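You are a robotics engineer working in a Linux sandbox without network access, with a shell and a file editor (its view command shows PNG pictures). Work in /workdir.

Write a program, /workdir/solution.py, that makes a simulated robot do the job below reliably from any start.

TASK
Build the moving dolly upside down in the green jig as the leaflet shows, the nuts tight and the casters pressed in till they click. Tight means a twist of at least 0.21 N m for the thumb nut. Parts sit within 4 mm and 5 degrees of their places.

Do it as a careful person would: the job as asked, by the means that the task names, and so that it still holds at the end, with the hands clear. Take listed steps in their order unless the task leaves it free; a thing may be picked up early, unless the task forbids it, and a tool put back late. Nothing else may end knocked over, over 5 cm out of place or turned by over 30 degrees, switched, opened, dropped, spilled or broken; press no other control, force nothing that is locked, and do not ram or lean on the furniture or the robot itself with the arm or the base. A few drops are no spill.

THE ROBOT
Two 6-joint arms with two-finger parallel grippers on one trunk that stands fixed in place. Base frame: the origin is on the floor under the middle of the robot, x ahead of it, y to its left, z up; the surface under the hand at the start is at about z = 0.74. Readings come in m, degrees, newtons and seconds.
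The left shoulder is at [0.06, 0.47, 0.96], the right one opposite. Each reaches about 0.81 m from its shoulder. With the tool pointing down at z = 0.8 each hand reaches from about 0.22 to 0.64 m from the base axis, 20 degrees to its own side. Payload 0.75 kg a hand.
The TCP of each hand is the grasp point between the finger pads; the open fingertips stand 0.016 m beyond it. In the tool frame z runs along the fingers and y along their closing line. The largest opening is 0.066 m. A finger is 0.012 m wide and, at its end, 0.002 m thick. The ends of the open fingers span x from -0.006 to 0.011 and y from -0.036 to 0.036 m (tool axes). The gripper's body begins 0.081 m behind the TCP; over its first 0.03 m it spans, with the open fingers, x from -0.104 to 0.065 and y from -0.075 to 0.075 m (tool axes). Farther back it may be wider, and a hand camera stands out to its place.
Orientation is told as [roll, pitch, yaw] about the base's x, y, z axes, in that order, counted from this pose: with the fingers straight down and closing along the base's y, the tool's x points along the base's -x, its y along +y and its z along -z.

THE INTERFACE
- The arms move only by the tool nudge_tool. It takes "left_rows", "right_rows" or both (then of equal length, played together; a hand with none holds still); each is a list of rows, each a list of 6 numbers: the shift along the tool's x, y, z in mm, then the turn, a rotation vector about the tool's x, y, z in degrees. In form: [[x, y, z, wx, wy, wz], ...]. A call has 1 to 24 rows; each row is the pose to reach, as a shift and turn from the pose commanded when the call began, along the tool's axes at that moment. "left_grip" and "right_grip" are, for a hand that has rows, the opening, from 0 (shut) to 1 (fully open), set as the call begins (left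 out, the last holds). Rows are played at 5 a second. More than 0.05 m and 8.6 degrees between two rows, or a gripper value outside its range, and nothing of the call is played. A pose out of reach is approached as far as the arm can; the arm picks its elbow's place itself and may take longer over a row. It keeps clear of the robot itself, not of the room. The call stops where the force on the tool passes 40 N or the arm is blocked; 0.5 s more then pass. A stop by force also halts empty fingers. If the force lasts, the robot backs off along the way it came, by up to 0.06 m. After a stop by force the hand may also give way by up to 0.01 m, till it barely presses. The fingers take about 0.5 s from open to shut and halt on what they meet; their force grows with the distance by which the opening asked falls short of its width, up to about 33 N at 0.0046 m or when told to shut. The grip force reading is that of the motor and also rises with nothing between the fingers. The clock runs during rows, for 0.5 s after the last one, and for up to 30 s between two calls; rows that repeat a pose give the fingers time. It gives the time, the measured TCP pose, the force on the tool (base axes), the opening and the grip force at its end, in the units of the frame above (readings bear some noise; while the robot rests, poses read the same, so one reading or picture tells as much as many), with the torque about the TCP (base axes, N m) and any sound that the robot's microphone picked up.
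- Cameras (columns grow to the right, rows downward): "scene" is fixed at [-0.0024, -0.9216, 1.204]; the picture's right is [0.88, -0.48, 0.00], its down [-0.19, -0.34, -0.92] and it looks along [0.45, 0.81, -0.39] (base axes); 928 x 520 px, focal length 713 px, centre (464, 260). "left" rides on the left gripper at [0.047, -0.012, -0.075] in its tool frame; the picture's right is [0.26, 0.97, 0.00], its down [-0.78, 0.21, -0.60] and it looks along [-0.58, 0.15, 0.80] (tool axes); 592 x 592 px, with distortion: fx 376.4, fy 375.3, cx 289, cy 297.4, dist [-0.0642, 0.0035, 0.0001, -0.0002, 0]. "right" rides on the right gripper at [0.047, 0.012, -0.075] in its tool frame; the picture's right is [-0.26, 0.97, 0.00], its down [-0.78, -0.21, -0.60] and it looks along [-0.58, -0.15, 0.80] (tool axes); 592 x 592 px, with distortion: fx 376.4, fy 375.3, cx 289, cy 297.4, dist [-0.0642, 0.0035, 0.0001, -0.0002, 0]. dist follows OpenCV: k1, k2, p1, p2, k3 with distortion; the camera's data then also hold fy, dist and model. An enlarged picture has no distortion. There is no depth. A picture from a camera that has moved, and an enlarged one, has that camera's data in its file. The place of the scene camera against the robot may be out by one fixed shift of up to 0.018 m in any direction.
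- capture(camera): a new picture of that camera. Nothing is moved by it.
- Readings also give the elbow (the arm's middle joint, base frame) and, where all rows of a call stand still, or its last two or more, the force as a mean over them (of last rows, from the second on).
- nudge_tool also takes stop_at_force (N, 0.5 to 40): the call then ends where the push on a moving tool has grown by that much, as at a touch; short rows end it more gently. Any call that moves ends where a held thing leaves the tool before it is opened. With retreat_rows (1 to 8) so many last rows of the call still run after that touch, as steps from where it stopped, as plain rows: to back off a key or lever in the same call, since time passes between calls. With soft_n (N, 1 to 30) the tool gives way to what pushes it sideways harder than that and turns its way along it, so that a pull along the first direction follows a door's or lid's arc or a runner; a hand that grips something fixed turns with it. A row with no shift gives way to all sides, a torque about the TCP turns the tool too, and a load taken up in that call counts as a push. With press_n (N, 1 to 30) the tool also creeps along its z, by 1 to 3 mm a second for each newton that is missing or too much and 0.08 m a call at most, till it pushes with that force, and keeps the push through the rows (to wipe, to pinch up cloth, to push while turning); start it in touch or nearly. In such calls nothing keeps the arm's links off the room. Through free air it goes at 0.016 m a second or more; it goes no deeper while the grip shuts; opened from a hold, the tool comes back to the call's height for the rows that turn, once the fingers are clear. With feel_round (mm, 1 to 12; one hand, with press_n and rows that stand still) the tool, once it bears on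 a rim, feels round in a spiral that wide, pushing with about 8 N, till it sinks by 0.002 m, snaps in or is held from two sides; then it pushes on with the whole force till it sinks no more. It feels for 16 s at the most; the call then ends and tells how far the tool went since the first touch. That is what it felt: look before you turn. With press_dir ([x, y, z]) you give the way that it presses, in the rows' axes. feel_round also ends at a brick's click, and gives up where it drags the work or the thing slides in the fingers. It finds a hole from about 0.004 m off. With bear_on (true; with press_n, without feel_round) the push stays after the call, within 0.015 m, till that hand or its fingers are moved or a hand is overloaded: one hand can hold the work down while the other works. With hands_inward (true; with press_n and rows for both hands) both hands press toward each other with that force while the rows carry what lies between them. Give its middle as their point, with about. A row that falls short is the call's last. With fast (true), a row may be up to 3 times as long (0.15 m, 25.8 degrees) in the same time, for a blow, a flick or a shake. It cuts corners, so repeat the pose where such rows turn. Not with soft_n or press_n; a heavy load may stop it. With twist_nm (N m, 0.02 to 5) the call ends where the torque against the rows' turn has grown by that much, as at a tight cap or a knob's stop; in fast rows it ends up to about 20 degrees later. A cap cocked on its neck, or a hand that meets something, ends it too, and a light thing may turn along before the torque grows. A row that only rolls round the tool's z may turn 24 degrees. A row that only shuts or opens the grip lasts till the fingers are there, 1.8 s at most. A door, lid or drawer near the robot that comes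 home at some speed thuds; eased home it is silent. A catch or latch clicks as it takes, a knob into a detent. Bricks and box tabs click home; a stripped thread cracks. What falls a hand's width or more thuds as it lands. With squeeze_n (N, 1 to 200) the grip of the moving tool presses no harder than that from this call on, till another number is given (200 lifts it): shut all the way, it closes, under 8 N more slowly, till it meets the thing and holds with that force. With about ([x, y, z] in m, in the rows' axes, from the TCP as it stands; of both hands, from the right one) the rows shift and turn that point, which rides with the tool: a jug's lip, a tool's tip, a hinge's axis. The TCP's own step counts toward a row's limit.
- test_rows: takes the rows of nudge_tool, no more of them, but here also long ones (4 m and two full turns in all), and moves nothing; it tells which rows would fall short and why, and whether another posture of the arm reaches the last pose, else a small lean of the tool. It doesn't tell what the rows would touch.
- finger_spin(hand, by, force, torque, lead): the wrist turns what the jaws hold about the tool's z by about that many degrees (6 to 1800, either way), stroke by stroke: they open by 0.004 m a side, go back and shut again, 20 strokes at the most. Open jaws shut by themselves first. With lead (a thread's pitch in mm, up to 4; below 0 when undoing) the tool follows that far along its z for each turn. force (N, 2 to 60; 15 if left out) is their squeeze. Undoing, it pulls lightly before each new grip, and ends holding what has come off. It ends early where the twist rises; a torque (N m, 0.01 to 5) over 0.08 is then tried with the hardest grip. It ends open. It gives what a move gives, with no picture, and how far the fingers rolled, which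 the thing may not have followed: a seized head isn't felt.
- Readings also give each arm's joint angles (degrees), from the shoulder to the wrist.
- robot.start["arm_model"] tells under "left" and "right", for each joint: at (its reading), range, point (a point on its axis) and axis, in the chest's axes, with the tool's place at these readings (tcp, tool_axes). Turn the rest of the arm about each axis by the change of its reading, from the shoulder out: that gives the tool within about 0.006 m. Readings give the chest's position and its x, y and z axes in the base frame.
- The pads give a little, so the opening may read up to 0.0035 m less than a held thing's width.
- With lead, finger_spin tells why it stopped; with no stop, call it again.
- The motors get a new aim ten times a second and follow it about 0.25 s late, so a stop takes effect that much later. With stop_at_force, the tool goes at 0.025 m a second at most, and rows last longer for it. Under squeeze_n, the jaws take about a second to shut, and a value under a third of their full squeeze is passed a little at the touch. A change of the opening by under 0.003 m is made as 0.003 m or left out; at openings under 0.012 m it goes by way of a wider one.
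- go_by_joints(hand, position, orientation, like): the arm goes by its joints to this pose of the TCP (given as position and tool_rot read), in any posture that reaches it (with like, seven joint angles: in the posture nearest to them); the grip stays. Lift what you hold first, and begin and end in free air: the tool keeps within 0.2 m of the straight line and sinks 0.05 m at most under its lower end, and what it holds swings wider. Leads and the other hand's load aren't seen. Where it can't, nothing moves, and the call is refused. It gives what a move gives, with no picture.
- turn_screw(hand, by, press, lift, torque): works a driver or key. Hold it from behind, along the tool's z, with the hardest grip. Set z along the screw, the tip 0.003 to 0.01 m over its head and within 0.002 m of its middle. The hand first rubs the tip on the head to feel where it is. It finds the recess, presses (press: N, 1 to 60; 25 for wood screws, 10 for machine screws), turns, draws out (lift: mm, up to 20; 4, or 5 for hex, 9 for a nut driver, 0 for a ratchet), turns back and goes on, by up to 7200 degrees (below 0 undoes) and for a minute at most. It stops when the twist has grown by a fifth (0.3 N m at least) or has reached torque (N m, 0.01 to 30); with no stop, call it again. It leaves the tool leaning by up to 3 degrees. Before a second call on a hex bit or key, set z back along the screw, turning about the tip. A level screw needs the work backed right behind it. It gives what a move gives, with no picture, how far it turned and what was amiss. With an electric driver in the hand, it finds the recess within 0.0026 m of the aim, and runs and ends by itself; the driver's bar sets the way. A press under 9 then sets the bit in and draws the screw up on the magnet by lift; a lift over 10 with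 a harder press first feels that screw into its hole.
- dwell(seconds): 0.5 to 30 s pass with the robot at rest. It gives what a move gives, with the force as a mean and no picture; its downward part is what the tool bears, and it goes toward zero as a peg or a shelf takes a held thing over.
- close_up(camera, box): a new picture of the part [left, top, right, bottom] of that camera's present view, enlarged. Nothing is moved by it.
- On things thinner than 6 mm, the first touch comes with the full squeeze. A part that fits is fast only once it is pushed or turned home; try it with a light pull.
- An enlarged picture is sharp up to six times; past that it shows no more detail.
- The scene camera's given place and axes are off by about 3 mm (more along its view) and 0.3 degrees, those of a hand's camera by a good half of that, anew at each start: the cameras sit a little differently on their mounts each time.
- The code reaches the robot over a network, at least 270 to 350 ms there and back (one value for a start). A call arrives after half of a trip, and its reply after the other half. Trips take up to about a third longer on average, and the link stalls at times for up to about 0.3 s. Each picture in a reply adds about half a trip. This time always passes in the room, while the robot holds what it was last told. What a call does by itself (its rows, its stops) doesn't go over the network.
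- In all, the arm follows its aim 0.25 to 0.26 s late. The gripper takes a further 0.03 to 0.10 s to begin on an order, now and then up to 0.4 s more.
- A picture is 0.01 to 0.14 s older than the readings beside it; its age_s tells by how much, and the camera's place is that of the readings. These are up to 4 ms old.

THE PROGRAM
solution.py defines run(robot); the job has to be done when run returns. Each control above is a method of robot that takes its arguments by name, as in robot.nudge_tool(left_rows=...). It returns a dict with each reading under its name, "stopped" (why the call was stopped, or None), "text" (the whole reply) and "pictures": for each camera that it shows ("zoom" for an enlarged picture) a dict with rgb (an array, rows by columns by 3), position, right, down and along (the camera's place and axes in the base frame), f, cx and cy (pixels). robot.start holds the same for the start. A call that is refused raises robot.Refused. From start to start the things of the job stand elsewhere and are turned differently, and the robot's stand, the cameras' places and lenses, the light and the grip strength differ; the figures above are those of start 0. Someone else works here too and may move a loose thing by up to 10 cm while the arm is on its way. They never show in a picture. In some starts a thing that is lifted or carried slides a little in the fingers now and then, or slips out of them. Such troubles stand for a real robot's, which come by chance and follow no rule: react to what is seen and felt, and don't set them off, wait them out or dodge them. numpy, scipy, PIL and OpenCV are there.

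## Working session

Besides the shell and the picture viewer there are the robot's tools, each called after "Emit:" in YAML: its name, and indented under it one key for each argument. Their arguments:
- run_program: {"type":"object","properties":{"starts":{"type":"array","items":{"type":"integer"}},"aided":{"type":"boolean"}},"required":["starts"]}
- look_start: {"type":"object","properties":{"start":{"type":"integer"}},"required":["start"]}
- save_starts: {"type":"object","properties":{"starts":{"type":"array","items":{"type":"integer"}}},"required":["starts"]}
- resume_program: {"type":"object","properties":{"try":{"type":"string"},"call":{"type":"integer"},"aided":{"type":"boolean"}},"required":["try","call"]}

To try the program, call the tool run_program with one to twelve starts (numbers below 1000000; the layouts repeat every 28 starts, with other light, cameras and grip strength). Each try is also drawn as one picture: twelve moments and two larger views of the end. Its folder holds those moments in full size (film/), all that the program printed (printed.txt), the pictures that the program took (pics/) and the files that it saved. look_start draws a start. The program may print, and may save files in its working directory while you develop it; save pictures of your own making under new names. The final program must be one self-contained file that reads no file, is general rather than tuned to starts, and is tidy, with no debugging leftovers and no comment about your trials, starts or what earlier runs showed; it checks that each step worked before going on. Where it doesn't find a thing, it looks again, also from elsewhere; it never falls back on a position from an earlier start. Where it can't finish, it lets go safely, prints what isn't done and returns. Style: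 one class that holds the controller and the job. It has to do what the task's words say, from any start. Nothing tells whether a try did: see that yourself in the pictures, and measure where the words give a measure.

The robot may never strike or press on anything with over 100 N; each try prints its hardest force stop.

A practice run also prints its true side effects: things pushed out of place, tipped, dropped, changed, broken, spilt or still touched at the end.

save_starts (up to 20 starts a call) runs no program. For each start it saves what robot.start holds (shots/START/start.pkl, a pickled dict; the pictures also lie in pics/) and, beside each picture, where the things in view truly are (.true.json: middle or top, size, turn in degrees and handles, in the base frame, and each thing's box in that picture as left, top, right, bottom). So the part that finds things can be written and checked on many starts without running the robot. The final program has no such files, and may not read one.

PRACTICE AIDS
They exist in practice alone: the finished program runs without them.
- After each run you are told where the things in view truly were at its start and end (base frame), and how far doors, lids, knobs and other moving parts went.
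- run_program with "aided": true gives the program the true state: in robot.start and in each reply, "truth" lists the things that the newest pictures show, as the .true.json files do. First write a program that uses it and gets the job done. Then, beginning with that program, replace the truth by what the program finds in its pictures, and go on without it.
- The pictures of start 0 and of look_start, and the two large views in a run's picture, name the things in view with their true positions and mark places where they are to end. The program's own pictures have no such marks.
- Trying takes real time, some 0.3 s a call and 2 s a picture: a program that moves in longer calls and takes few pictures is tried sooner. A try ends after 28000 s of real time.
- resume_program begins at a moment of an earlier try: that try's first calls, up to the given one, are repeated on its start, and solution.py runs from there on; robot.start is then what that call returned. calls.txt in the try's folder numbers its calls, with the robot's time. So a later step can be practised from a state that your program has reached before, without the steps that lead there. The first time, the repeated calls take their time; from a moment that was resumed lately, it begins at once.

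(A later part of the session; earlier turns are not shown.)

```bash
cd /workdir; wc -l dev/src/*; sed -n 1,520p dev/src/e_class.py
```

```text
   182 dev/src/a_geometry.py
    82 dev/src/b_parts.py
   541 dev/src/c_vision.py
   364 dev/src/d_arm.py
  1193 dev/src/e_class.py
  2362 total
COUNTS = {"board": 2, "rack": 1, "rail": 2, "slat": 1, "holder": 1, "caster": 4, "nut": 4, "washer": 4}
# The thread's pitch, how far a nut slides on before the thread begins, and where its middle ends.
PITCH, NOSE, SEATED = 1.25, 5.2, JIG_TOP + BAR + BOARD + 2 + NUT
# How far a caster drops into a hole, how near a stud a nut must be on it, and the opening round a nut.
DROP, ON_STUD, ROUND_NUT = 8.0, 9.0, 42
TIME_ALLOWED = 5400
# The places each camera looks at to cover its side of the table.
TOURS = {"right": ((150, 0), (-120, -120), (-110, -340), (50, -380), (200, -400), (350, -380), (220, -250), (60, -230)),
         "left": ((-130, 100), (-90, 250), (110, 250), (110, 430), (-90, 430))}
# Views of the jig for the left arm, mirrored for the right: place, distance, lean and roll.
JIG_VIEWS = ((0, 20, 400, (0.3, 0), 0), (0, 0, 330, (0.1, -0.3), 50), (0, 40, 260, (0.5, -0.3), -60),
             (-30, 80, 240, (0.3, 0.3), -130), (0, 0, 300, (0, 0), 140), (40, 60, 220, (0.1, -0.5), 90),
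             (-40, 60, 230, (0.7, -0.7), 0), (0, -60, 260, (-0.2, -0.6), -100))
# Ever wider detours: the height the hand keeps above, and how far it draws in towards the shoulder.
DETOURS = ((0, 0), (45, 0), (75, 0), (75, 60), (105, 0), (105, 70), (145, 0), (145, 70), (145, 140), (210, 120))


def among(thing, things):
    return any(thing is other for other in things)


class Trouble(Exception):
    """A step did not go as planned."""


class Stuck(Trouble):
    """No arm can get at a thing."""


class Lost(Trouble):
    """A thing is nowhere to be seen."""


# What the geometry raises when a picture or a plan leaves it nothing to work with.
NUMERICAL = (ValueError, IndexError, np.linalg.LinAlgError)


class Builder:
    """Drives both arms and builds the dolly."""

    def __init__(self, robot):
        self.robot = robot
        self.reading = robot.start
        self.dice = np.random.default_rng(0)
        self.things, self.rooms, self.waiting = [], [], ()
        self.arms = [self.new_arm("right", -1), self.new_arm("left", 1)]
        self.right, self.left = self.arms

    def note(self, *words):
        pass

    # ------------------------------------------------------------ readings and motion

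    def new_arm(self, name, side):
        start = self.robot.start
        base = 1000 * (np.array(start["arm_model"][name]["point"][1]) + start["chest position"])
        arm = SimpleNamespace(name=name, side=side, base=base, shoulder=base - [450, 0, 740],
                              errors=np.zeros(len(ERROR_SPREAD)), doubt=np.diag(ERROR_SPREAD ** 2),
                              sightings=[], sent=None, way=np.zeros(6), trim=np.zeros(6), held=None,
                              table=np.log([135, 115, 100]))
        arm.mount = inverse(pose(base) @ forward(self.joints(arm))) @ camera_reading(start["pictures"][name])
        arm.fingers = inverse(arm.mount)
        return arm

    def call(self, control, **arguments):
        try:
            reply = getattr(self.robot, control)(**arguments)
        except self.robot.Refused as refusal:
            raise Trouble(f"{control} was refused: {refusal}") from refusal
        if "left_position" in reply:
            self.reading = reply
        return reply

    def joints(self, arm):
        """The arm's joints, from their own readings and from the finer reading of the tool."""
        coarse = rad(self.reading[arm.name + "_joint angles"])[[0, 1, 3, 4, 5, 6]]
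        coarse[[0, 3, 5]] *= -arm.side
        axes = Rotation.from_euler("xyz", self.reading[arm.name + "_tool_rot"], degrees=True).as_matrix()
        tool = pose(1000 * np.array(self.reading[arm.name + "_position"]) - arm.base, axes * [-1, 1, -1])

        def miss(joints):
            return step_to(forward(joints), tool) / np.r_[[0.12] * 3, rad([0.04] * 3)]

        rates = slopes(miss, coarse, [1e-5] * 6)
        return coarse - np.linalg.solve(rates.T @ rates + np.eye(6) / rad(0.15) ** 2, rates.T @ miss(coarse))

    def tool(self, arm):
        return tool_frame(arm, self.joints(arm))

    def opening(self, arm):
        return 1000 * self.reading[arm.name + "_width"]

    def anchor(self, arm):
        """Tells the arm outright to stay where it is, so that its command is known again."""
        joints = self.joints(arm)
        arm.sent = joints - sag(joints)
        frame, like = forward(arm.sent), np.degrees(arm.sent)
        like[[0, 3, 5]] *= -arm.side
        angles = Rotation.from_matrix(frame[:3, :3] * [-1, 1, -1]).as_euler("xyz", degrees=True)
        self.call("go_by_joints", hand=arm.name, position=((frame[:3, 3] + arm.base) / 1000).tolist(),
                  orientation=angles.tolist(), like=np.insert(like, 2, 0).tolist())

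    def send(self, arm, commands, grip=None, **options):
        """Plays joint commands as rows. Returns the last reply."""
        if grip is not None:
            options[arm.name + "_grip"] = float(np.clip(grip / WIDE, 0, 1))
        rows = []
        for command in commands:
            last = rows[-1] if rows else arm.sent
            step = step_to(forward(command), forward(last))
            parts = int(max(norm(step[:3]) / 46, norm(step[3:]) / rad(24 if options.get("fast") else 8))) + 1
            rows += list(np.linspace(last, command, parts + 1)[1:])
        for first in range(0, len(rows), 24):
            batch = np.array(rows[first:first + 24])
            relative = inverse(forward(arm.sent)) @ forward(batch)
            turns = np.degrees(turn_vector(relative[:, :3, :3]))
            options[arm.name + "_rows"] = np.c_[relative[:, :3, 3], turns].tolist()
            reply = self.call("nudge_tool", **options)
            arm.sent = batch[-1]
            if reply["stopped"] or "out of reach" in reply["text"]:
                self.anchor(arm)
                if "twist_nm" in options:
                    break
                raise Trouble(f"the {arm.name} arm was stopped: {reply['stopped'] or 'out of reach'}")
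        return reply

    def play(self, arm, path, grip=None, pause=0, rest=1, lead=0.8, **options):
        """Moves through postures, leading each joint by its sag and friction."""
        commands, extreme = [], self.joints(arm)
        for joints in path:
            change = joints - extreme
            onward = (change * arm.way > 0) | (np.abs(change) > rad(0.05))
            arm.way, extreme = np.where(onward, np.sign(change), arm.way), np.where(onward, joints, extreme)
            commands.append(joints - sag(joints) + lead * FRICTION * arm.way + arm.trim)
        commands = np.clip(commands, LOWEST, HIGHEST + rad(2))
        return self.send(arm, [arm.sent] * pause + list(commands) + [commands[-1]] * rest, grip, **options)

    def glide(self, arm, frame, stride=8.0, grip=None, **options):
        """Moves the tool along a straight line."""
        start = self.tool(arm)
        step = step_to(frame, start)
        count = int(max(norm(step[:3]), 200 * norm(step[3:])) / stride) + 1
        frames = moved(start, np.arange(1, count + 1)[:, None] / count * step)
        return self.play(arm, joints_for(arm, frames), grip, **options)

    def ramp(self, arm, tool, pivot, opening, up=Z):
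        """A way down to a pose on which the hand also swings a little about a point.

        The swing keeps all large joints sliding, so that their friction cannot deflect that point.
        Returns the postures as a function of heights and of a step to the side.
        """
        def frames(swings, heights, aside):
            return moved(moved(pose(pivot), aside), np.concatenate(np.broadcast_arrays(
                heights[:, None] * up, np.clip(heights, 0, 20)[:, None] * swings), -1)) @ pose(-pivot) @ tool

        swings = rad(0.22) * circle(1, 0, sides=12)
        start, end = (frames(swings, np.array([height]), np.zeros(6)) for height in (18.0, 0.0))
        change = np.abs(joints_for(arm, start) - joints_for(arm, end))[:, :3] / rad([0.9, 1.8, 1.8])
        room = np.minimum(hand_gap(self.room(), start, opening), 4)
        best = swings[np.argmin(strain(joints_for(arm, start)) / 4 - 3 * np.minimum(change, 1.3).min(1) - room)]
        return lambda heights, aside=np.zeros(6): joints_for(arm, frames(best, np.array(heights, float), aside))

    def follow(self, arm, path, gain=0.8, **options):
        """Plays a path that ends in free air and learns how far the arm falls short; if far, it starts afresh."""
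        self.play(arm, path, **options)
        self.note("follow", step_to(self.tool(arm), tool_frame(arm, path[-1])))
        if norm(step_to(self.tool(arm), tool_frame(arm, path[-1]))[:3]) > 12:
            self.anchor(arm)
            arm.trim = np.zeros(6)
            self.glide(arm, tool_frame(arm, path[-1]), 4)
        arm.trim = arm.trim + gain * (path[-1] - self.joints(arm))

    def room(self, *without):
        """The relief of all that stands on the table."""
        things = [thing for thing in self.things if not among(thing, without + tuple(arm.held for arm in self.arms))]
        key = [(id(thing), thing.frame.tobytes()) for thing in things]
        self.rooms = [entry for entry in self.rooms if entry[0] != key][-1:] + [
            next((entry for entry in self.rooms if entry[0] == key), None) or (key, relief(things))]
        return self.rooms[-1][1]

    def gaps(self, arm, tools, opening):
        """The clearance of the hand, and of what it holds, at each pose."""
        room = self.room()
        gaps = hand_gap(room, tools, opening)
        if arm.held:
            gaps = np.minimum(gaps, clearance(room, carry(tools @ arm.inside, arm.held.form.hull)).min(1))
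        return gaps

    def go(self, arm, goal, grip=None):
        """Moves to a posture by a way that clears the room."""
        start, opening = self.joints(arm), max(grip or 0, self.opening(arm))
        count = int(np.abs(goal - start).max() / rad(2)) + 3
        line = tool_frame(arm, np.linspace(start, goal, count))
        points = HAND_POINTS + opening * HAND_WAYS
        if arm.held:
            points = np.r_[points, carry(arm.inside, arm.held.form.hull)]
        lowest = carry(line, points)[..., 2].min(1)
        inward = unit((arm.shoulder + arm.errors[:3] - line[:, :3, 3]) * [1, 1, 0])
        bulge = np.sin(np.linspace(0, np.pi, count))[:, None].clip(0) ** 0.5 * inward
        wanted = min(15, self.gaps(arm, line[[0, -1]], opening).min() - 1)
        best = -np.inf, None
        for floor, pull in DETOURS:
            high = shifted(line, np.maximum(floor - lowest, 0)[:, None] * Z + pull * bulge)
            way = np.r_[[start], np.clip(joints_for(arm, high), LOWEST, HIGHEST), [goal]]
            fine = self.paced(arm, way, 7)
            gaps = self.gaps(arm, tool_frame(arm, fine), opening)
            from_ends = np.minimum(np.arange(len(fine)), np.arange(len(fine))[::-1])
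            spare = (gaps - np.minimum(15, wanted + 2 * from_ends)).min()
            if spare > best[0] + 1:
                best = spare, way, gaps.min()
            if spare >= 0:
                break
        if best[2] < min(wanted, 2):
            raise Trouble(f"the {arm.name} arm has no clear way")
        arm.trim = np.zeros(6)
        self.play(arm, self.paced(arm, best[1], 28 if arm.held else 38), grip)

    @staticmethod
    def paced(arm, way, stride):
        """Postures along a way, a row apart, starting and ending gently."""
        frames = tool_frame(arm, way)
        steps = step_to(frames[1:], frames[:-1])
        effort = np.maximum(norm(steps[:, :3], axis=1), 290 * norm(steps[:, 3:], axis=1))
        effort = np.maximum(effort, 200 * np.abs(np.diff(way, axis=0)).max(1)) + 1e-6
        done = np.r_[0, np.cumsum(effort)]
        speed = np.ones(int(done[-1] / stride) + 2)
        speed[[0, -1]] = 0.5
        marks = np.cumsum(speed) / speed.sum() * done[-1]
        return np.stack([np.interp(marks, done, column) for column in way.T], 1)

    # ------------------------------------------------------------ looking

    def look(self, arm):
        picture = self.call("capture", camera=arm.name)["pictures"][arm.name]
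        view = develop(picture)
        view.joints, view.opening, view.arm = self.joints(arm), self.opening(arm), arm.name
        self.mount_view(arm, view)
        colour = table_colour(view)
        view.table = arm.table = arm.table if colour is None else colour
        return view

    def mount_view(self, arm, view):
        """Gives a view its place and masks the fingers and the leaflet."""
        fingers = [part(side, view.opening).corners for part in (finger_blade, finger_root) for side in (-1, 1)]
        margin = 3 if arm.sightings else 14
        view.blind = view.outside | silhouette(seen_from(view, inverse(arm.fingers)), fingers, margin)
        view.frame = camera_frame(arm, view.joints)
        view.backdrop = silhouette(view, [carry(thing.frame, thing.form.corners) for thing in self.all("leaflet")], 0)

    def vantage(self, arm, target, distance, along=-Z, roll=None):
        """A posture, clear of everything, from which the camera shows the target between the fingertips and the top."""
        count, along = 2000, unit(np.asarray(along, float))
        sight = unit(along + 0.5 * self.dice.standard_normal((count, 3)) * self.dice.random((count, 1)))
        farther = 1 + 0.6 * self.dice.random(count) ** 3
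        axes = about(sight, self.dice.uniform(-np.pi, np.pi, count)) @ swing(unit(np.array([0, -0.33, 1])), sight)
        tools = pose(target - distance * farther[:, None] * sight, axes) @ arm.fingers
        joints = joints_for(arm, tools)
        cost = strain(joints) + 12 * (1 - sight @ along) + 5 * farther + 0.3 * np.abs(joints - self.joints(arm)).max(1)
        if roll is not None:
            cost += 2 * (joints[:, 5] - roll) ** 2
        for group in np.array_split(np.argsort(cost), 10):
            good = group[(self.gaps(arm, tools[group], WIDE) > 15) & (cost[group] < 40)]
            if len(good):
                return joints[good[0]]
        raise Trouble(f"the {arm.name} arm cannot get a view")

    def view_of(self, arm, target, distance, along=-Z, roll=None):
        self.go(arm, self.vantage(arm, np.asarray(target, float), distance, along, roll), None if arm.held else WIDE)
        return self.look(arm)

    def park(self, arm):
        rest = rad([10 * arm.side, -35, 125, 0, 85, 0])
        if np.abs(self.joints(arm) - rest).max() > rad(5):
            self.go(arm, rest)

    def use(self, arm):
        """Gets the other arm out of the way."""
        self.park(self.left if arm is self.right else self.right)

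    def sight_jig(self, arm, view):
        """Finds the jig in a view and corrects the arm's errors by it. Returns whether it did."""
        def apparent(errors):
            return step_to(view.frame @ inverse(camera_frame(arm, view.joints, errors)), np.eye(4))

        rates = slopes(apparent, arm.errors, 1e-4 * ERROR_SPREAD)
        spread = rates @ arm.doubt @ rates.T + loose(1.5, 1.5, 0.2, 0.2)
        frame = np.eye(4)
        if np.trace(spread[:3, :3]) > 30:
            frame = search(JIG, frame, [view], spread, colour_maps(JIG, [view]), rounds=14, count=240)
        found = fit(JIG, frame, [view], spread, prior=np.eye(4), reaches=(14, 9, 5, 3), slack=0)
        self.note("jig", found.quality, found.count, step_to(frame, np.eye(4)), step_to(found.frame, np.eye(4)))
        if found.quality < 0.45 or found.count < 150:
            return False
        noise = inverse(found.information / 3 + 1e-3 * inverse(spread)) + loose(0.3, 0.3, 0.05, 0.05)
        arm.sightings.append(SimpleNamespace(joints=view.joints, relative=inverse(view.frame) @ found.frame,
                                             frame=np.eye(4), scale=np.linalg.cholesky(inverse(noise)).T))
        adjust(arm)
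        return True

    def sight_fingers(self, arm, views):
        """Finds where the fingers are from the camera: they alone stay dark in all views."""
        blades = shape([finger_blade(side, views[0].opening) for side in (-1, 1)], 20)
        blades.edges = blades.edges[blades.edges[:, [2, 5]].max(1) > 0]
        view = seen_from(views[0], arm.mount)
        view.tone, view.blind = np.minimum(np.max([v.tone for v in views], 0), 175), view.outside
        found = fit(blades, np.eye(4), [view], loose(2, 2, 0.1, 0.1), reaches=(28, 16, 8, 4), slack=0)
        self.note("fingers", found.quality, found.frame)
        arm.fingers = inverse(arm.mount) @ found.frame
        adjust(arm)

    def calibrate(self, arm):
        """Looks at the jig from many postures to learn the arm's errors. Returns the views."""
        self.use(arm)
        views = []
        for x, y, distance, lean, roll in JIG_VIEWS:
            along = [lean[0], arm.side * lean[1], -1]
            views.append(self.view_of(arm, [x, y * arm.side, 0], distance, along, rad(roll) * arm.side))
            self.sight_jig(arm, views[-1])
        if len(arm.sightings) < 5:
            raise Trouble(f"the {arm.name} camera does not find the jig")
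        self.sight_fingers(arm, views)
        for view in views:
            self.mount_view(arm, view)
        return views

    # ------------------------------------------------------------ finding things

    def add(self, kind, frame, form=None, score=1.0):
        thing = SimpleNamespace(kind=kind, form=form or FORMS[kind], frame=frame, home=None, score=score, setbacks=0)
        self.things.append(thing)
        return thing

    def all(self, kind):
        return [thing for thing in self.things if thing.kind == kind]

    def forget(self, thing):
        self.things = [other for other in self.things if other is not thing]

    def visible(self, *without):
        """The things that can hide others."""
        return [thing for thing in self.things
                if thing.kind in FORMS and thing.kind != "leaflet" and not among(thing, without)]

    def known(self, *without):
        return self.visible(*without) + self.all("leaflet")

    def survey(self):
        """Finds everything on the table, but for washers, which other parts may hide."""
        self.take_stock(self.first_views())
        for kind in [kind for kind in GRIPS if kind != "washer"]:
            for thing in self.all(kind):
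                if thing.score < 0.5:
                    with suppress(Lost):
                        self.relocate(thing)
            with suppress(Lost):
                while len(self.all(kind)) < COUNTS[kind]:
                    self.discover(kind)

    def first_views(self):
        """Calibrates both arms and looks over the table, keeping high above it."""
        unknown = self.add("unknown", np.eye(4), shape([block(720, 1200, 0, 75, (70, 0)), solid(
            [[x, y, z] for y in (-300, 300) for x, z in ((190, 0), (335, 290), (460, 290), (460, 0))])], 200))
        far_end = [block(800, 120, 0, 90, (70, 600)), block(800, 60, 0, 200, (70, 640))]
        self.add("neighbour", np.eye(4), shape(far_end, 200))
        self.add("jig", np.eye(4)).home = np.eye(4)
        for arm in self.arms:
            self.anchor(arm)
        views = self.calibrate(self.right)
        shoulder = shoulder_frame(self.right, self.right.errors)
        self.add("pedestal", pose(shoulder[:3, 3]), shape([block(220, 2000, -300, -35)], 200))
        views.append(self.view_of(self.right, [280, -40, 90], 400, [1, 0.2, -0.8]))
        views += self.tour(self.right, 320)
        self.left.errors[:6] = step_to(shoulder @ pose(self.left.base - self.right.base), pose(self.left.shoulder))
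        self.left.doubt[:6, :6] = loose(20, 15, 0.5, 2)
        views += self.calibrate(self.left)[:4] + self.tour(self.left, 340)
        self.forget(unknown)
        return views

    def take_stock(self, views):
        """Finds the leaflet, the table's edges, the fixtures and the parts in some views."""
        leaflet = find_leaflet(views)
        self.note("leaflet", leaflet.frame, leaflet.quality)
        self.add("leaflet", leaflet.frame)
        for view in views:
            self.mount_view(self.left if view.arm == "left" else self.right, view)
        self.table = table_top(views) & (self.room(*self.visible())[::PLAN_STEP, ::PLAN_STEP, 0] <= 0)
        self.area = cv2.dilate(np.uint8(self.table), np.ones((7, 7), np.uint8)) > 0
        for kind, count in COUNTS.items():
            enough = SURE if kind in GRIPS else 0.25
            for found in sightings(kind, views, self.area, (0,), self.known(), count)[:count]:
                if found.score > enough and plausible(FORMS[kind], found.frame, self.known()):
                    self.add(kind, found.frame, score=found.score)
                    self.note(kind, found.frame, found.score)
        for rack in self.all("rack"):
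            rack.home = rack.frame
        for kind in GRIPS:
            while len(self.all(kind)) < COUNTS[kind]:
                found = self.seek(kind, views, self.area, self.known())
                if found.score < (SURE if kind == "washer" else 0.25):
                    break
                self.add(kind, found.frame, score=found.score)
                self.note(kind, found.frame, found.score)

    def tour(self, arm, distance):
        """Views of an arm's side of the table."""
        self.use(arm)
        return [self.view_of(arm, [x, y, 0], distance) for x, y in TOURS[arm.name]]

    def views_around(self, centre, distance, spread):
        """Three views of a place, by the arm on its side of the table."""
        arm = self.left if centre[1] > 110 else self.right
        self.use(arm)
        views = []
        for k in range(3):
            way = about(Z, 2.1 * k + self.dice.uniform(0, 0.7)) @ X
            target = np.clip(centre + spread * way, [-170, -440, 0], [380, 450, 50])
            views.append(self.view_of(arm, target, distance, 0.35 * way - Z, rad(80 * k - 80)))
        return views

    def near(self, thing, views):
        """The best match of a thing near its pose; a nut or an upright caster may have turned any way."""
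        spread, others = loose(4, 2, 2, 2) if thing.form.long else loose(2, 2, 4, 10), self.known(thing)
        standing = thing.kind == "caster" and thing.frame[2, 2] > 0.9
        turns = TWISTS if thing.kind == "nut" else SPINS if standing else SPINS[:1]
        shiny = thing.kind in ("caster", "washer")
        found = match_edges(thing.form, [thing.frame], views, spread, others) if shiny else likeliest()
        if found.score < 0.5:
            found = likeliest(found, match(thing.form, [thing.frame @ turns], views, spread, others))
        self.note("near", thing.kind, found.score, getattr(found, "frame", None))
        return found

    def perches(self, kind):
        """Groups of poses in which a kind may stand in a hole or hang on a peg or stud."""
        if kind == "caster":
            return [pose(place + Z) @ SPINS for place in self.mouths()]
        places = [spot(rail.frame, [x, 0, z]) for rail in self.all("rail") for x in (-PITCH_X, PITCH_X)
                  for z in {"washer": (BAR + BOARD + 1, STUD - 3), "nut": (STUD - 4, STUD + 3)}.get(kind, ())]
        places += [spot(holder.frame, [x + aside, 0, z]) for holder in self.all("holder") if kind == "washer"
                   for aside, z in ((0, 17), (-15, 12), (15, 12)) for x in PEGS]
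        tilts = slants((25, 45, 65))
        hanging = pose(6 * tilts[:, :, 2] * [1, 1, 0], tilts) if kind == "washer" else TWISTS
        return [pose(place) @ hanging for place in places]

    def recheck(self, lost, views):
        """Sees whether the loose things round a lost one are still in their places."""
        for other in self.loose_things():
            close = other is not lost and gap_between(lost, other) < 50
            if close and best_views(views, other.form, other.frame, 1):
                found = self.near(other, views)
                other.frame, other.score = found.frame if found.score > SURE else other.frame, found.score

    def seek(self, kind, views, area, others):
        """The best match of a kind within an area: on a perch, lying flat, or askew on other things."""
        best, enough = likeliest(), beyond_doubt(FORMS[kind])
        for guesses in self.perches(kind):
            if best.score < enough and area[cell_of(guesses[0, :3, 3])] and plausible(FORMS[kind], guesses[0], others):
                best = likeliest(best, match(FORMS[kind], [guesses], views, loose(1.5, 2, 6, 10), others))
                if best.score < enough and kind == "washer":
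                    best = likeliest(best, match_edges(FORMS[kind], guesses, views, loose(2, 2, 10, 1), others))
        for levels, askew in (((0,), False), ((5, JIG_TOP, 25, 35, 51), True)):
            if best.score < enough:
                best = likeliest(best, *sightings(kind, views, area, levels, others, 1, askew))
        self.note("seek", kind, best.score, getattr(best, "frame", None))
        return best

    def inspect(self, thing, views, ring, others):
        """Adds views round the place of a thing, keeping the hands above wherever it may be. Returns its best match."""
        rings = ((280, 40, 130), (320, 130, 260)) if thing.form.long else ((180, 15, 110), (240, 90, 220))
        distance, spread, radius = rings[ring]
        place, height = thing.frame[:3, 3], np.clip(top_of(thing), 50, 120)
        doubt = self.add("unknown", pose(place * [1, 1, 0]), shape([lathe([(100, 0), (100, height)])], 200))
        try:
            views += self.views_around(place, distance, spread)
        finally:
            self.forget(doubt)
        if ring == 0:
            self.recheck(thing, views)
        best = self.near(thing, views)
        if best.score < beyond_doubt(thing.form):
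            area = self.area & (norm(PLAN - place[:2], axis=2) < radius)
            best = likeliest(best, self.seek(thing.kind, views, area, others))
        return best

    def locate(self, kind, lost=None):
        """Looks for a thing of a kind: where it was lost, then farther and farther from there.

        What only might be the thing gets a closer look, and is ruled out if it is not.
        """
        views, others = [], self.known(lost)
        for stage in range(0 if lost else 2, 4):
            if stage < 2:
                best = self.inspect(lost, views, stage, others)
            else:
                views += [view for arm in self.arms for view in self.tour(arm, 380 - 50 * stage)]
                best = self.seek(kind, views, self.area, others)
            for _ in range(1 if stage < 2 else 3):
                if 0.25 < best.score <= (SURE if stage < 2 else 0.55):
                    suspect = SimpleNamespace(kind=kind, form=FORMS[kind], frame=best.frame, score=0.0)
                    best = self.inspect(suspect, [], 0, others)
                    if best.score > SURE:
                        return best
                    if stage > 1:
                        others.append(suspect)
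                        best = self.seek(kind, views, self.area, others)
            if best.score > SURE:
                return best
        raise Lost(f"a {kind} is not to be found")

    def relocate(self, thing):
        thing.score = 0.0
        try:
            found = self.locate(thing.kind, thing)
        except Lost:
            self.forget(thing)
            raise
        thing.frame, thing.score = found.frame, found.score

    def loose_things(self):
        return [thing for thing in self.things if thing.kind in GRIPS and thing.home is None]
```

```bash
cd /workdir; sed -n 520,860p dev/src/e_class.py
```

```text
    def spare(self, kind, seat):
        """A loose thing of a kind, near a seat and well seen; it is looked for afresh if none is known."""
        known = [thing for thing in self.loose_things() if thing.kind == kind]
        known.sort(key=lambda thing: (thing.setbacks, thing.score < SURE, norm(thing.frame[:3, 3] - seat[:3, 3])))
        return known[0] if known else self.discover(kind)

    def discover(self, kind):
        found = self.locate(kind)
        return self.add(kind, found.frame, score=found.score)

    def refit(self, thing, views, spread):
        """Fits a thing to some views near where it is thought to be."""
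        near = neighbours(thing.form, thing.frame, self.visible(thing))
        found = refine(thing.form, thing.frame, views, spread, near, slack=0.7 * (len(views) > 1))
        self.note("refit", thing.kind, found.quality, found.count, found.frame, step_to(found.frame, thing.frame))
        return found

    # ------------------------------------------------------------ handling

    def choose(self, thing, goals, fitting, toll, lenient=False, without=()):
        """The next move of a thing towards its goals, each stop on the way costing a toll.

        Returns the arm, the tool's pose on the thing, the grip's width and where the move may end; or None.
        """
        grips, turns, room = GRIPS[thing.kind], SYMMETRY[thing.kind], self.room(thing, *without)
        count, own, caster = len(grips.costs), np.tile(grips.costs, 2), thing.kind == "caster"

        def table(frames, options=np.arange(2 * count), lenient=False):
            turned, columns = varied(frames, turns), []
            for k, arm in enumerate(self.arms):
                mine = options[options // count == k] % count
                columns.append(efforts(arm, room, turned, grips.poses[mine], grips.widths[mine], caster, lenient))
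                columns[-1][np.ix_(np.abs(turned[:, 2, 1]) < 0.9, grips.purposes[mine] == "shift")] = np.inf
            return np.hstack(columns).reshape(len(frames), len(turns), -1)

        first = table(thing.frame[None], lenient=lenient)[0] + own
        last = 2 * table(goals).min((0, 1)) + own + np.where(fitting & np.tile(grips.purposes != "fit", 2), np.inf, 0)
        rest = last.copy()
        if np.isfinite(first.min()) and (first + last).min() > toll + 2:
            few = np.union1d(*(np.argsort(cost)[:None if caster else 60] for cost in (first.min(0), last)))
            stops = np.r_[self.holes(thing), self.parking(thing, 120000 // len(few) // len(turns))]
            raised = stops[:, 2, 3:] > 33
            between = table(stops, few).min(1) + 1.5 * raised if len(stops) else np.full((1, len(few)), np.inf)
            for _ in range(3):
                via = between + toll + (between + own[few] + rest[few]).min(1, keepdims=True)
                rest[few] = np.minimum(last[few], via.min(0))
        self.note("plans", (first + last).min(), (first + rest).min(), lenient, len(without))
        if not np.isfinite((first + rest).min()):
            return None
        way, option = np.unravel_index((first + rest).argmin(), first.shape)
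        if rest[option] < last[option]:
            goals = stops[via[:, np.searchsorted(few, option)] < rest[option] + 0.5]
        return self.arms[option // count], turns[way] @ grips.poses[option % count], grips.widths[option % count], goals

    def parking(self, thing, count, rests=None):
        """Some poses in which a thing can be laid down for a while, away from the table's edges and the leaflet."""
        room, others, frames = self.room(thing), self.known(thing), []
        inner = cv2.erode(np.uint8(self.table), np.ones((13 if thing.form.long else 25,) * 2, np.uint8)) > 0
        rests = rests_of(thing.kind) if rests is None else rests
        for _ in range(5000):
            frame = shifted(rests[self.dice.integers(len(rests))], self.dice.uniform([-160, -420, 0], [180, 400, 0]))
            if (len(frames) < count and inner[cell_of(carry(frame, thing.form.corners))].all()
                    and not touching(self.all("leaflet")[0], frame[:3, 3], 85)):
                level = resting_height(room, thing.form, frame)
                if level is not None:
                    frame = shifted(frame, level * Z)
                    if level < 1 or level > 30 and plausible(thing.form, frame, others) == 1:
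                        frames.append(frame)
        return np.array(frames).reshape(-1, 4, 4)

    def sockets(self):
        boards = [board for board in self.all("board") if board.home is not None]
        return [spot(board.frame, [x, 0, BOARD]) for board in boards for x in (-SOCKET_Y, SOCKET_Y)]

    def mouths(self):
        """The holes that take a caster: those of the rack and, once the nuts are on, the sockets."""
        places = [spot(rack.frame, [x, 0, RACK_TOP]) for rack in self.all("rack") for x in RACK_HOLES]
        return places + self.sockets() * (sum(nut.home is not None for nut in self.all("nut")) == COUNTS["nut"])

    def holes(self, thing):
        """Poses from which a thing, if it is a caster, can drop into a free hole."""
        frames = varied(pose(np.reshape(self.mouths(), (-1, 3)) + DROP * Z), SPINS)
        body = thing.form.hull[thing.form.hull[:, 2] >= 0]
        return frames[(thing.kind == "caster") & (clearance(self.room(thing), carry(frames, body)).min(1) > 6)]

    def jaw_gap(self, thing, tool, width):
        """The opening that leaves as much room outside the fingers as inside."""
        openings = np.minimum(width + np.array([5, 7, 10, 14, 30 if thing.kind == "caster" else 14]), WIDE)
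        outside = hand_gap(self.room(thing), np.tile(tool, (len(openings), 1, 1)), openings)
        return openings[np.argmax(np.minimum((openings - width) / 2, outside + 1 + (outside > 3.5) * 15))]

    @staticmethod
    def way_out(thing, tool):
        """The direction in which open fingers leave a thing, and how far they have to go."""
        if thing.form.long:
            return unit(Z - tool[2, 1] * tool[:3, 1]), 14
        up = -tool[:3, 2] if thing.kind == "caster" else unit(Z - tool[2, 1] * tool[:3, 1])
        return up, ((carry(thing.frame, thing.form.corners) - spot(tool, TIP)) @ up).max()

    def pick(self, arm, thing, grip, width):
        """Takes a thing, lifts it and measures how it sits in the fingers."""
        self.use(arm)
        tool = thing.frame @ grip
        up, low = self.way_out(thing, tool)
        heights = low + np.arange(10, 110, 5)
        hovers = shifted(tool, heights[:, None] * up)
        cramped = np.maximum(8 - self.gaps(arm, hovers, WIDE), 0)
        high = heights[np.argmin(np.abs(heights - low - 25) / 10 + strain(joints_for(arm, hovers)) / 3 + 3 * cramped)]
        self.go(arm, joints_for(arm, shifted(tool, high * up)), WIDE)
        spread = loose(2, 1.5, 3, 3) if thing.kind == "caster" else loose(2, 0.5, 0.7, 2)
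        found = self.refit(thing, [self.look(arm)], spread)
        if found.quality < SURE:
            raise Trouble(f"the {thing.kind} is not where it was")
        thing.frame = found.frame
        tool = thing.frame @ grip
        opening = self.jaw_gap(thing, tool, width)
        way = self.ramp(arm, tool, spot(tool, TIP), opening, up)
        self.follow(arm, way(np.linspace(high, low + 6, 5)[1:]), grip=opening)
        self.follow(arm, way(np.linspace(low + 6, 7, 4 + int(low / 12))[1:]))
        self.follow(arm, way([4, 1.5, 0]))
        if thing.kind == "washer" and spot(grip, TIP)[2] > -1:
            self.play(arm, way([-1.5, -3]))
        self.grip(arm, 0)
        self.note("closed", self.opening(arm), self.reading[arm.name + "_gripper_force"], step_to(tool, self.tool(arm)))
        arm.held, arm.inside, arm.width = thing, inverse(self.tool(arm)) @ thing.frame, width
        if not self.holding(arm):
            arm.held = None
            self.grip(arm, opening)
            self.glide(arm, shifted(tool, high * up))
            raise Trouble(f"the fingers missed the {thing.kind}")
        for other in self.loose_things():
            other.score *= other is thing or gap_between(thing, other) > 2
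        self.glide(arm, shifted(tool, 30 * (Z if thing.kind == "caster" else up)), 5)
        self.check_hold(arm)

    def grip(self, arm, opening, **options):
        self.send(arm, [arm.sent] * 2, opening, **options)

    def holding(self, arm):
        return arm.width - 6 < self.opening(arm) < arm.width + 5

    def check_hold(self, arm):
        """Measures how the held thing sits in the fingers, where it may have swung or slid. Returns the view."""
        thing, view = arm.held, self.look(arm)
        tool = view.frame @ arm.fingers
        thing.frame = tool @ arm.inside
        if self.opening(arm) < 2:
            arm.held = None
            raise Trouble(f"the {thing.kind} has slipped out")

        def fitted(frame):
            return refine(thing.form, frame, [view], loose(2, 2, 3, 3), reaches=(14, 9, 5, 3))

        def merit(found):
            return found.quality - 0.06 * norm(found.frame[:3, 2] - thing.frame[:3, 2]) + 0.02 * (found is fits[0])

        fits = [fitted(thing.frame)]
        fits += map(fitted, tool @ slips(thing.form) @ arm.inside if fits[0].quality < 0.64 else ())
        fits += map(fitted, thing.frame @ SLIDES if thing.form.long else ())
        found = max(fits, key=merit)
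        self.note("held", thing.kind, self.opening(arm), found.quality, found.count, found.frame, step_to(found.frame, thing.frame))
        thing.score = found.quality * self.holding(arm)
        if found.quality > SEEN:
            thing.frame, arm.inside = found.frame, inverse(tool) @ found.frame
        return view

    def awkwardness(self, arm, frames):
        """How hard it is for an arm to have the thing it holds at each of some poses."""
        return efforts(arm, self.room(), frames, inverse(arm.inside)[None], np.array([arm.width]), lenient=True)[:, 0]

    def bring(self, arm, goals, height):
        """Carries the held thing to some height above the easiest of its goals. Returns that goal."""
        frames = varied(goals, SYMMETRY[arm.held.kind])
        travel = np.abs(joints_for(arm, frames @ inverse(arm.inside)) - self.joints(arm)).max(1)
        cost = self.awkwardness(arm, frames) + 0.05 * travel
        self.note("bring", cost.min(), frames[cost.argmin()])
        if not np.isfinite(cost.min()):
            raise Trouble(f"the {arm.held.kind} cannot be brought to its place in this grip")
        goal = frames[cost.argmin()]
        self.go(arm, joints_for(arm, shifted(goal, height * Z) @ inverse(arm.inside)))
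        return goal

    def let_go(self, arm):
        """Opens the fingers and lifts them clear."""
        thing, tool = arm.held, self.tool(arm)
        thing.frame, arm.held = tool @ arm.inside, None
        self.grip(arm, self.jaw_gap(thing, tool, max(arm.width, self.opening(arm))))
        up, low = self.way_out(thing, tool)
        self.glide(arm, shifted(tool, (low + 25) * up))

    def set_down(self, arm, goals):
        """Lays the held thing down, or stands it in a hole, and sees how it has come to rest."""
        thing = arm.held
        goal = self.bring(arm, goals, 32)
        view = self.check_hold(arm)
        if thing.kind == "caster" and any(norm(goal[:3, 3] - mouth - DROP * Z) < 1 for mouth in self.mouths()):
            goal = self.lower_in(arm, self.offset(view, goal[:3, 3]) @ goal, STEM - DROP)
            self.glide(arm, goal @ inverse(arm.inside), 2)
            goal = shifted(goal, -DROP * Z)
        else:
            way = self.ramp(arm, goal @ inverse(arm.inside), goal[:3, 3], arm.width)
            self.follow(arm, way([26, 20, 14, 8]))
            if thing.score > SEEN:
                self.play(arm, way([5, 2, 0, -2]))
        self.let_go(arm)
        thing.frame = goal
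        found = self.near(thing, [self.look(arm)])
        if found.score > SURE:
            thing.frame, thing.score = found.frame, found.score
        else:
            self.relocate(thing)

    def fetch(self, thing, goals, fitting=True):
        """Gets a thing into a hand that can take it to one of the goals, by way of stops if need be."""
        for toll in (5, 7, 9, 12, 20, 40, 40):
            if thing.score < SURE:
                self.relocate(thing)
            if fitting and self.make_room(thing, goals[0]):
                continue
            if thing.form.long and thing.frame[2, 2] < 0.85 and goals[0, 2, 2] > 0.9:
                self.roll_back(thing)
                continue
            move = self.choose(thing, goals, fitting, toll) or self.choose(thing, goals, fitting, toll, lenient=True)
            if not move and self.free(thing, goals, fitting):
                raise Trouble(f"the {thing.kind} was hemmed in")
            if not move:
                break
            arm, grip, width, ends = move
            self.note("fetch", thing.kind, arm.name, grip, width, ends[0])
            self.pick(arm, thing, grip, width)
            if ends is goals:
                return arm
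            self.set_down(arm, ends)
        raise Stuck(f"no arm can take the {thing.kind} where it has to go")

    def put(self, thing, places):
        if not len(places):
            raise Stuck(f"there is no room for the {thing.kind}")
        self.set_down(self.fetch(thing, places, fitting=False), places)

    def roll_back(self, bar):
        """Sets a toppled bar down on its edge, so that it tips back onto its underside."""
        self.put(bar, self.parking(bar, 40, varied(rests_of(bar.kind), rolled(bar.kind, [45, -45]))))

    def stow(self, thing):
        """Puts a loose thing somewhere else, a caster in the rack."""
        for places in (self.holes(thing), self.parking(thing, 30)):
            away = (norm(places[:, :2, 3] - thing.frame[:2, 3], axis=1) > 70) & (places[:, 2, 3] < 33)
            with suppress(Stuck):
                return self.put(thing, places[away])
        raise Stuck(f"the {thing.kind} cannot be cleared away")

    def clear_away(self, thing, *waiting):
        """Stows a thing, if that can be done, while another waits for it. Returns whether it was."""
        self.note("clear", thing.kind, thing.frame)
        before, self.waiting = self.waiting, self.waiting + waiting
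        try:
            self.persist(self.stow, thing, patience=5)
        except (Lost, Stuck):
            thing.setbacks += 1
            return False
        finally:
            self.waiting = before
        return True

    def make_room(self, thing, seat):
        """Clears away what lies on a thing, at its seat or, for a bar, in the jig. Returns whether it did."""
        cleared, reach = False, thing.form.size + 160
        for other in self.loose_things():
            if other is not thing and any(touching(other, frame[:3, 3], reach) for frame in (thing.frame, seat)):
                room = relief([other])
                raised = np.maximum(carry(thing.frame, thing.form.points) + 3 * Z, [-np.inf, -np.inf, 1])
                on_it = clearance(room, raised).min() < 0 and middle_of(other)[2] > middle_of(thing)[2]
                at_seat = clearance(room, carry(seat, thing.form.points)).min() < 6
                in_jig = (np.abs(other.frame[:2, 3]) < JIG.corners[:, :2].max(0)).all()
                if on_it or at_seat or in_jig and thing.form.long and not other.form.long:
                    cleared |= self.clear_away(other, thing)
        return cleared

    def free(self, thing, goals, fitting):
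        """Clears away a neighbour that keeps the hands from a thing. Returns whether it did."""
        others = [other for other in self.loose_things()
                  if not among(other, (thing, *self.waiting)) and gap_between(thing, other) < 70]
        others = sorted(others, key=lambda other: gap_between(thing, other))[:min(3, 4 - len(self.waiting))]
        others.sort(key=lambda other: not self.choose(thing, goals, fitting, 5, True, (other,)))
        return any(self.clear_away(other, thing) for other in others)

    def offset(self, view, point, *without):
        """The small move by which a view shows the jig and what is built in it displaced, near a point."""
        built = [thing for thing in self.visible(*without) if thing.home is not None and touching(thing, point, 130)]
        near = [thing for thing in self.visible() if not among(thing, built) and touching(thing, point, 200)]
        spread = pivoted(loose(0.8, 0.5, 0.15, 0.2), point)
        found = refine(joined(built), np.eye(4), [view], spread, near, reaches=(8, 4, 3))
        self.note("offset", found.quality, found.count, step_to(found.frame @ pose(point), pose(point)))
        return found.frame if found.quality > SEEN and found.count > 40 else np.eye(4)

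    def standing(self, arm, goal):
        """How far the held thing's feet are from where they would be at a goal, along the goal's axes."""
        self.check_hold(arm)
        self.note("over", step_to(arm.held.frame, goal))
        if arm.held.score < SEEN:
            raise Trouble(f"the {arm.held.kind} is not seen in the fingers")
        feet = feet_of(arm.held.kind)
        return carry(inverse(goal) @ arm.held.frame, feet) - feet

    def lower_in(self, arm, goal, depth):
        """Feels for guides that begin some depth above a goal until the held thing is in. Returns the goal as felt."""
        thing, first = arm.held, arm.inside
        guides, drift = guesses_at_guides(thing.kind, self.dice), np.zeros(2)
        entry, limit = shifted(goal, depth * Z), rad(6 if thing.kind == "caster" and arm.width != 27 else 25)
        for attempt in range(16):
            swung = norm(arm.inside[:3, 2] - first[:3, 2]) > limit
            if thing.score < SEEN or swung or self.awkwardness(arm, entry[None])[0] > 99:
                break
            aim = best_aim(guides)
            aside = np.r_[goal[:2, :2] @ (aim[:2] - drift), 0, 0, 0, aim[2]]
            way = self.ramp(arm, entry @ inverse(arm.inside), entry[:3, 3], arm.width)
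            self.follow(arm, way([6, 14, 17, 14, 11] if attempt else [22, 18, 14, 11], aside))
            self.follow(arm, way([9, 7, 5], aside), 0.6)
            for heights in ([3, 1, -1, -2.5, -4], [-5.5, -7]):
                self.play(arm, way(heights, aside))
                feet = self.standing(arm, goal)
                sunk, landed = depth - feet[:, 2].max(), feet.mean(0)[:2]
                self.note("tap", aim * [1, 1, 57.3], landed, sunk, feet[-1, 2] - feet[0, 2])
                level = thing.frame[2, 2] > (0.82 if thing.kind == "washer" else 0.97)
                if sunk > 2.5 and norm(landed - aim[:2]) < 4 and level:
                    return goal @ pose(np.r_[landed, 0], about(Z, (feet[-1, 1] - feet[0, 1]) / 200))
                if sunk < 0.3 and heights[-1] > -5:
                    break
            learn_from_miss(guides, feet)
            drift = np.clip(drift + 0.4 * (landed - aim[:2]), -2, 2)
        raise Trouble(f"the {thing.kind} does not go in")

    def work_down(self, arm, goal, enough):
        """Brings the held thing down its guides to near enough its goal, rocking it where it catches."""
        self.glide(arm, shifted(goal, -1.5 * Z) @ inverse(arm.inside), 4)
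        for radius in (2, 3.5, 5, 5, 7, 0):
            height = self.standing(arm, goal)[:, 2].max()
            if height < enough:
                return
```

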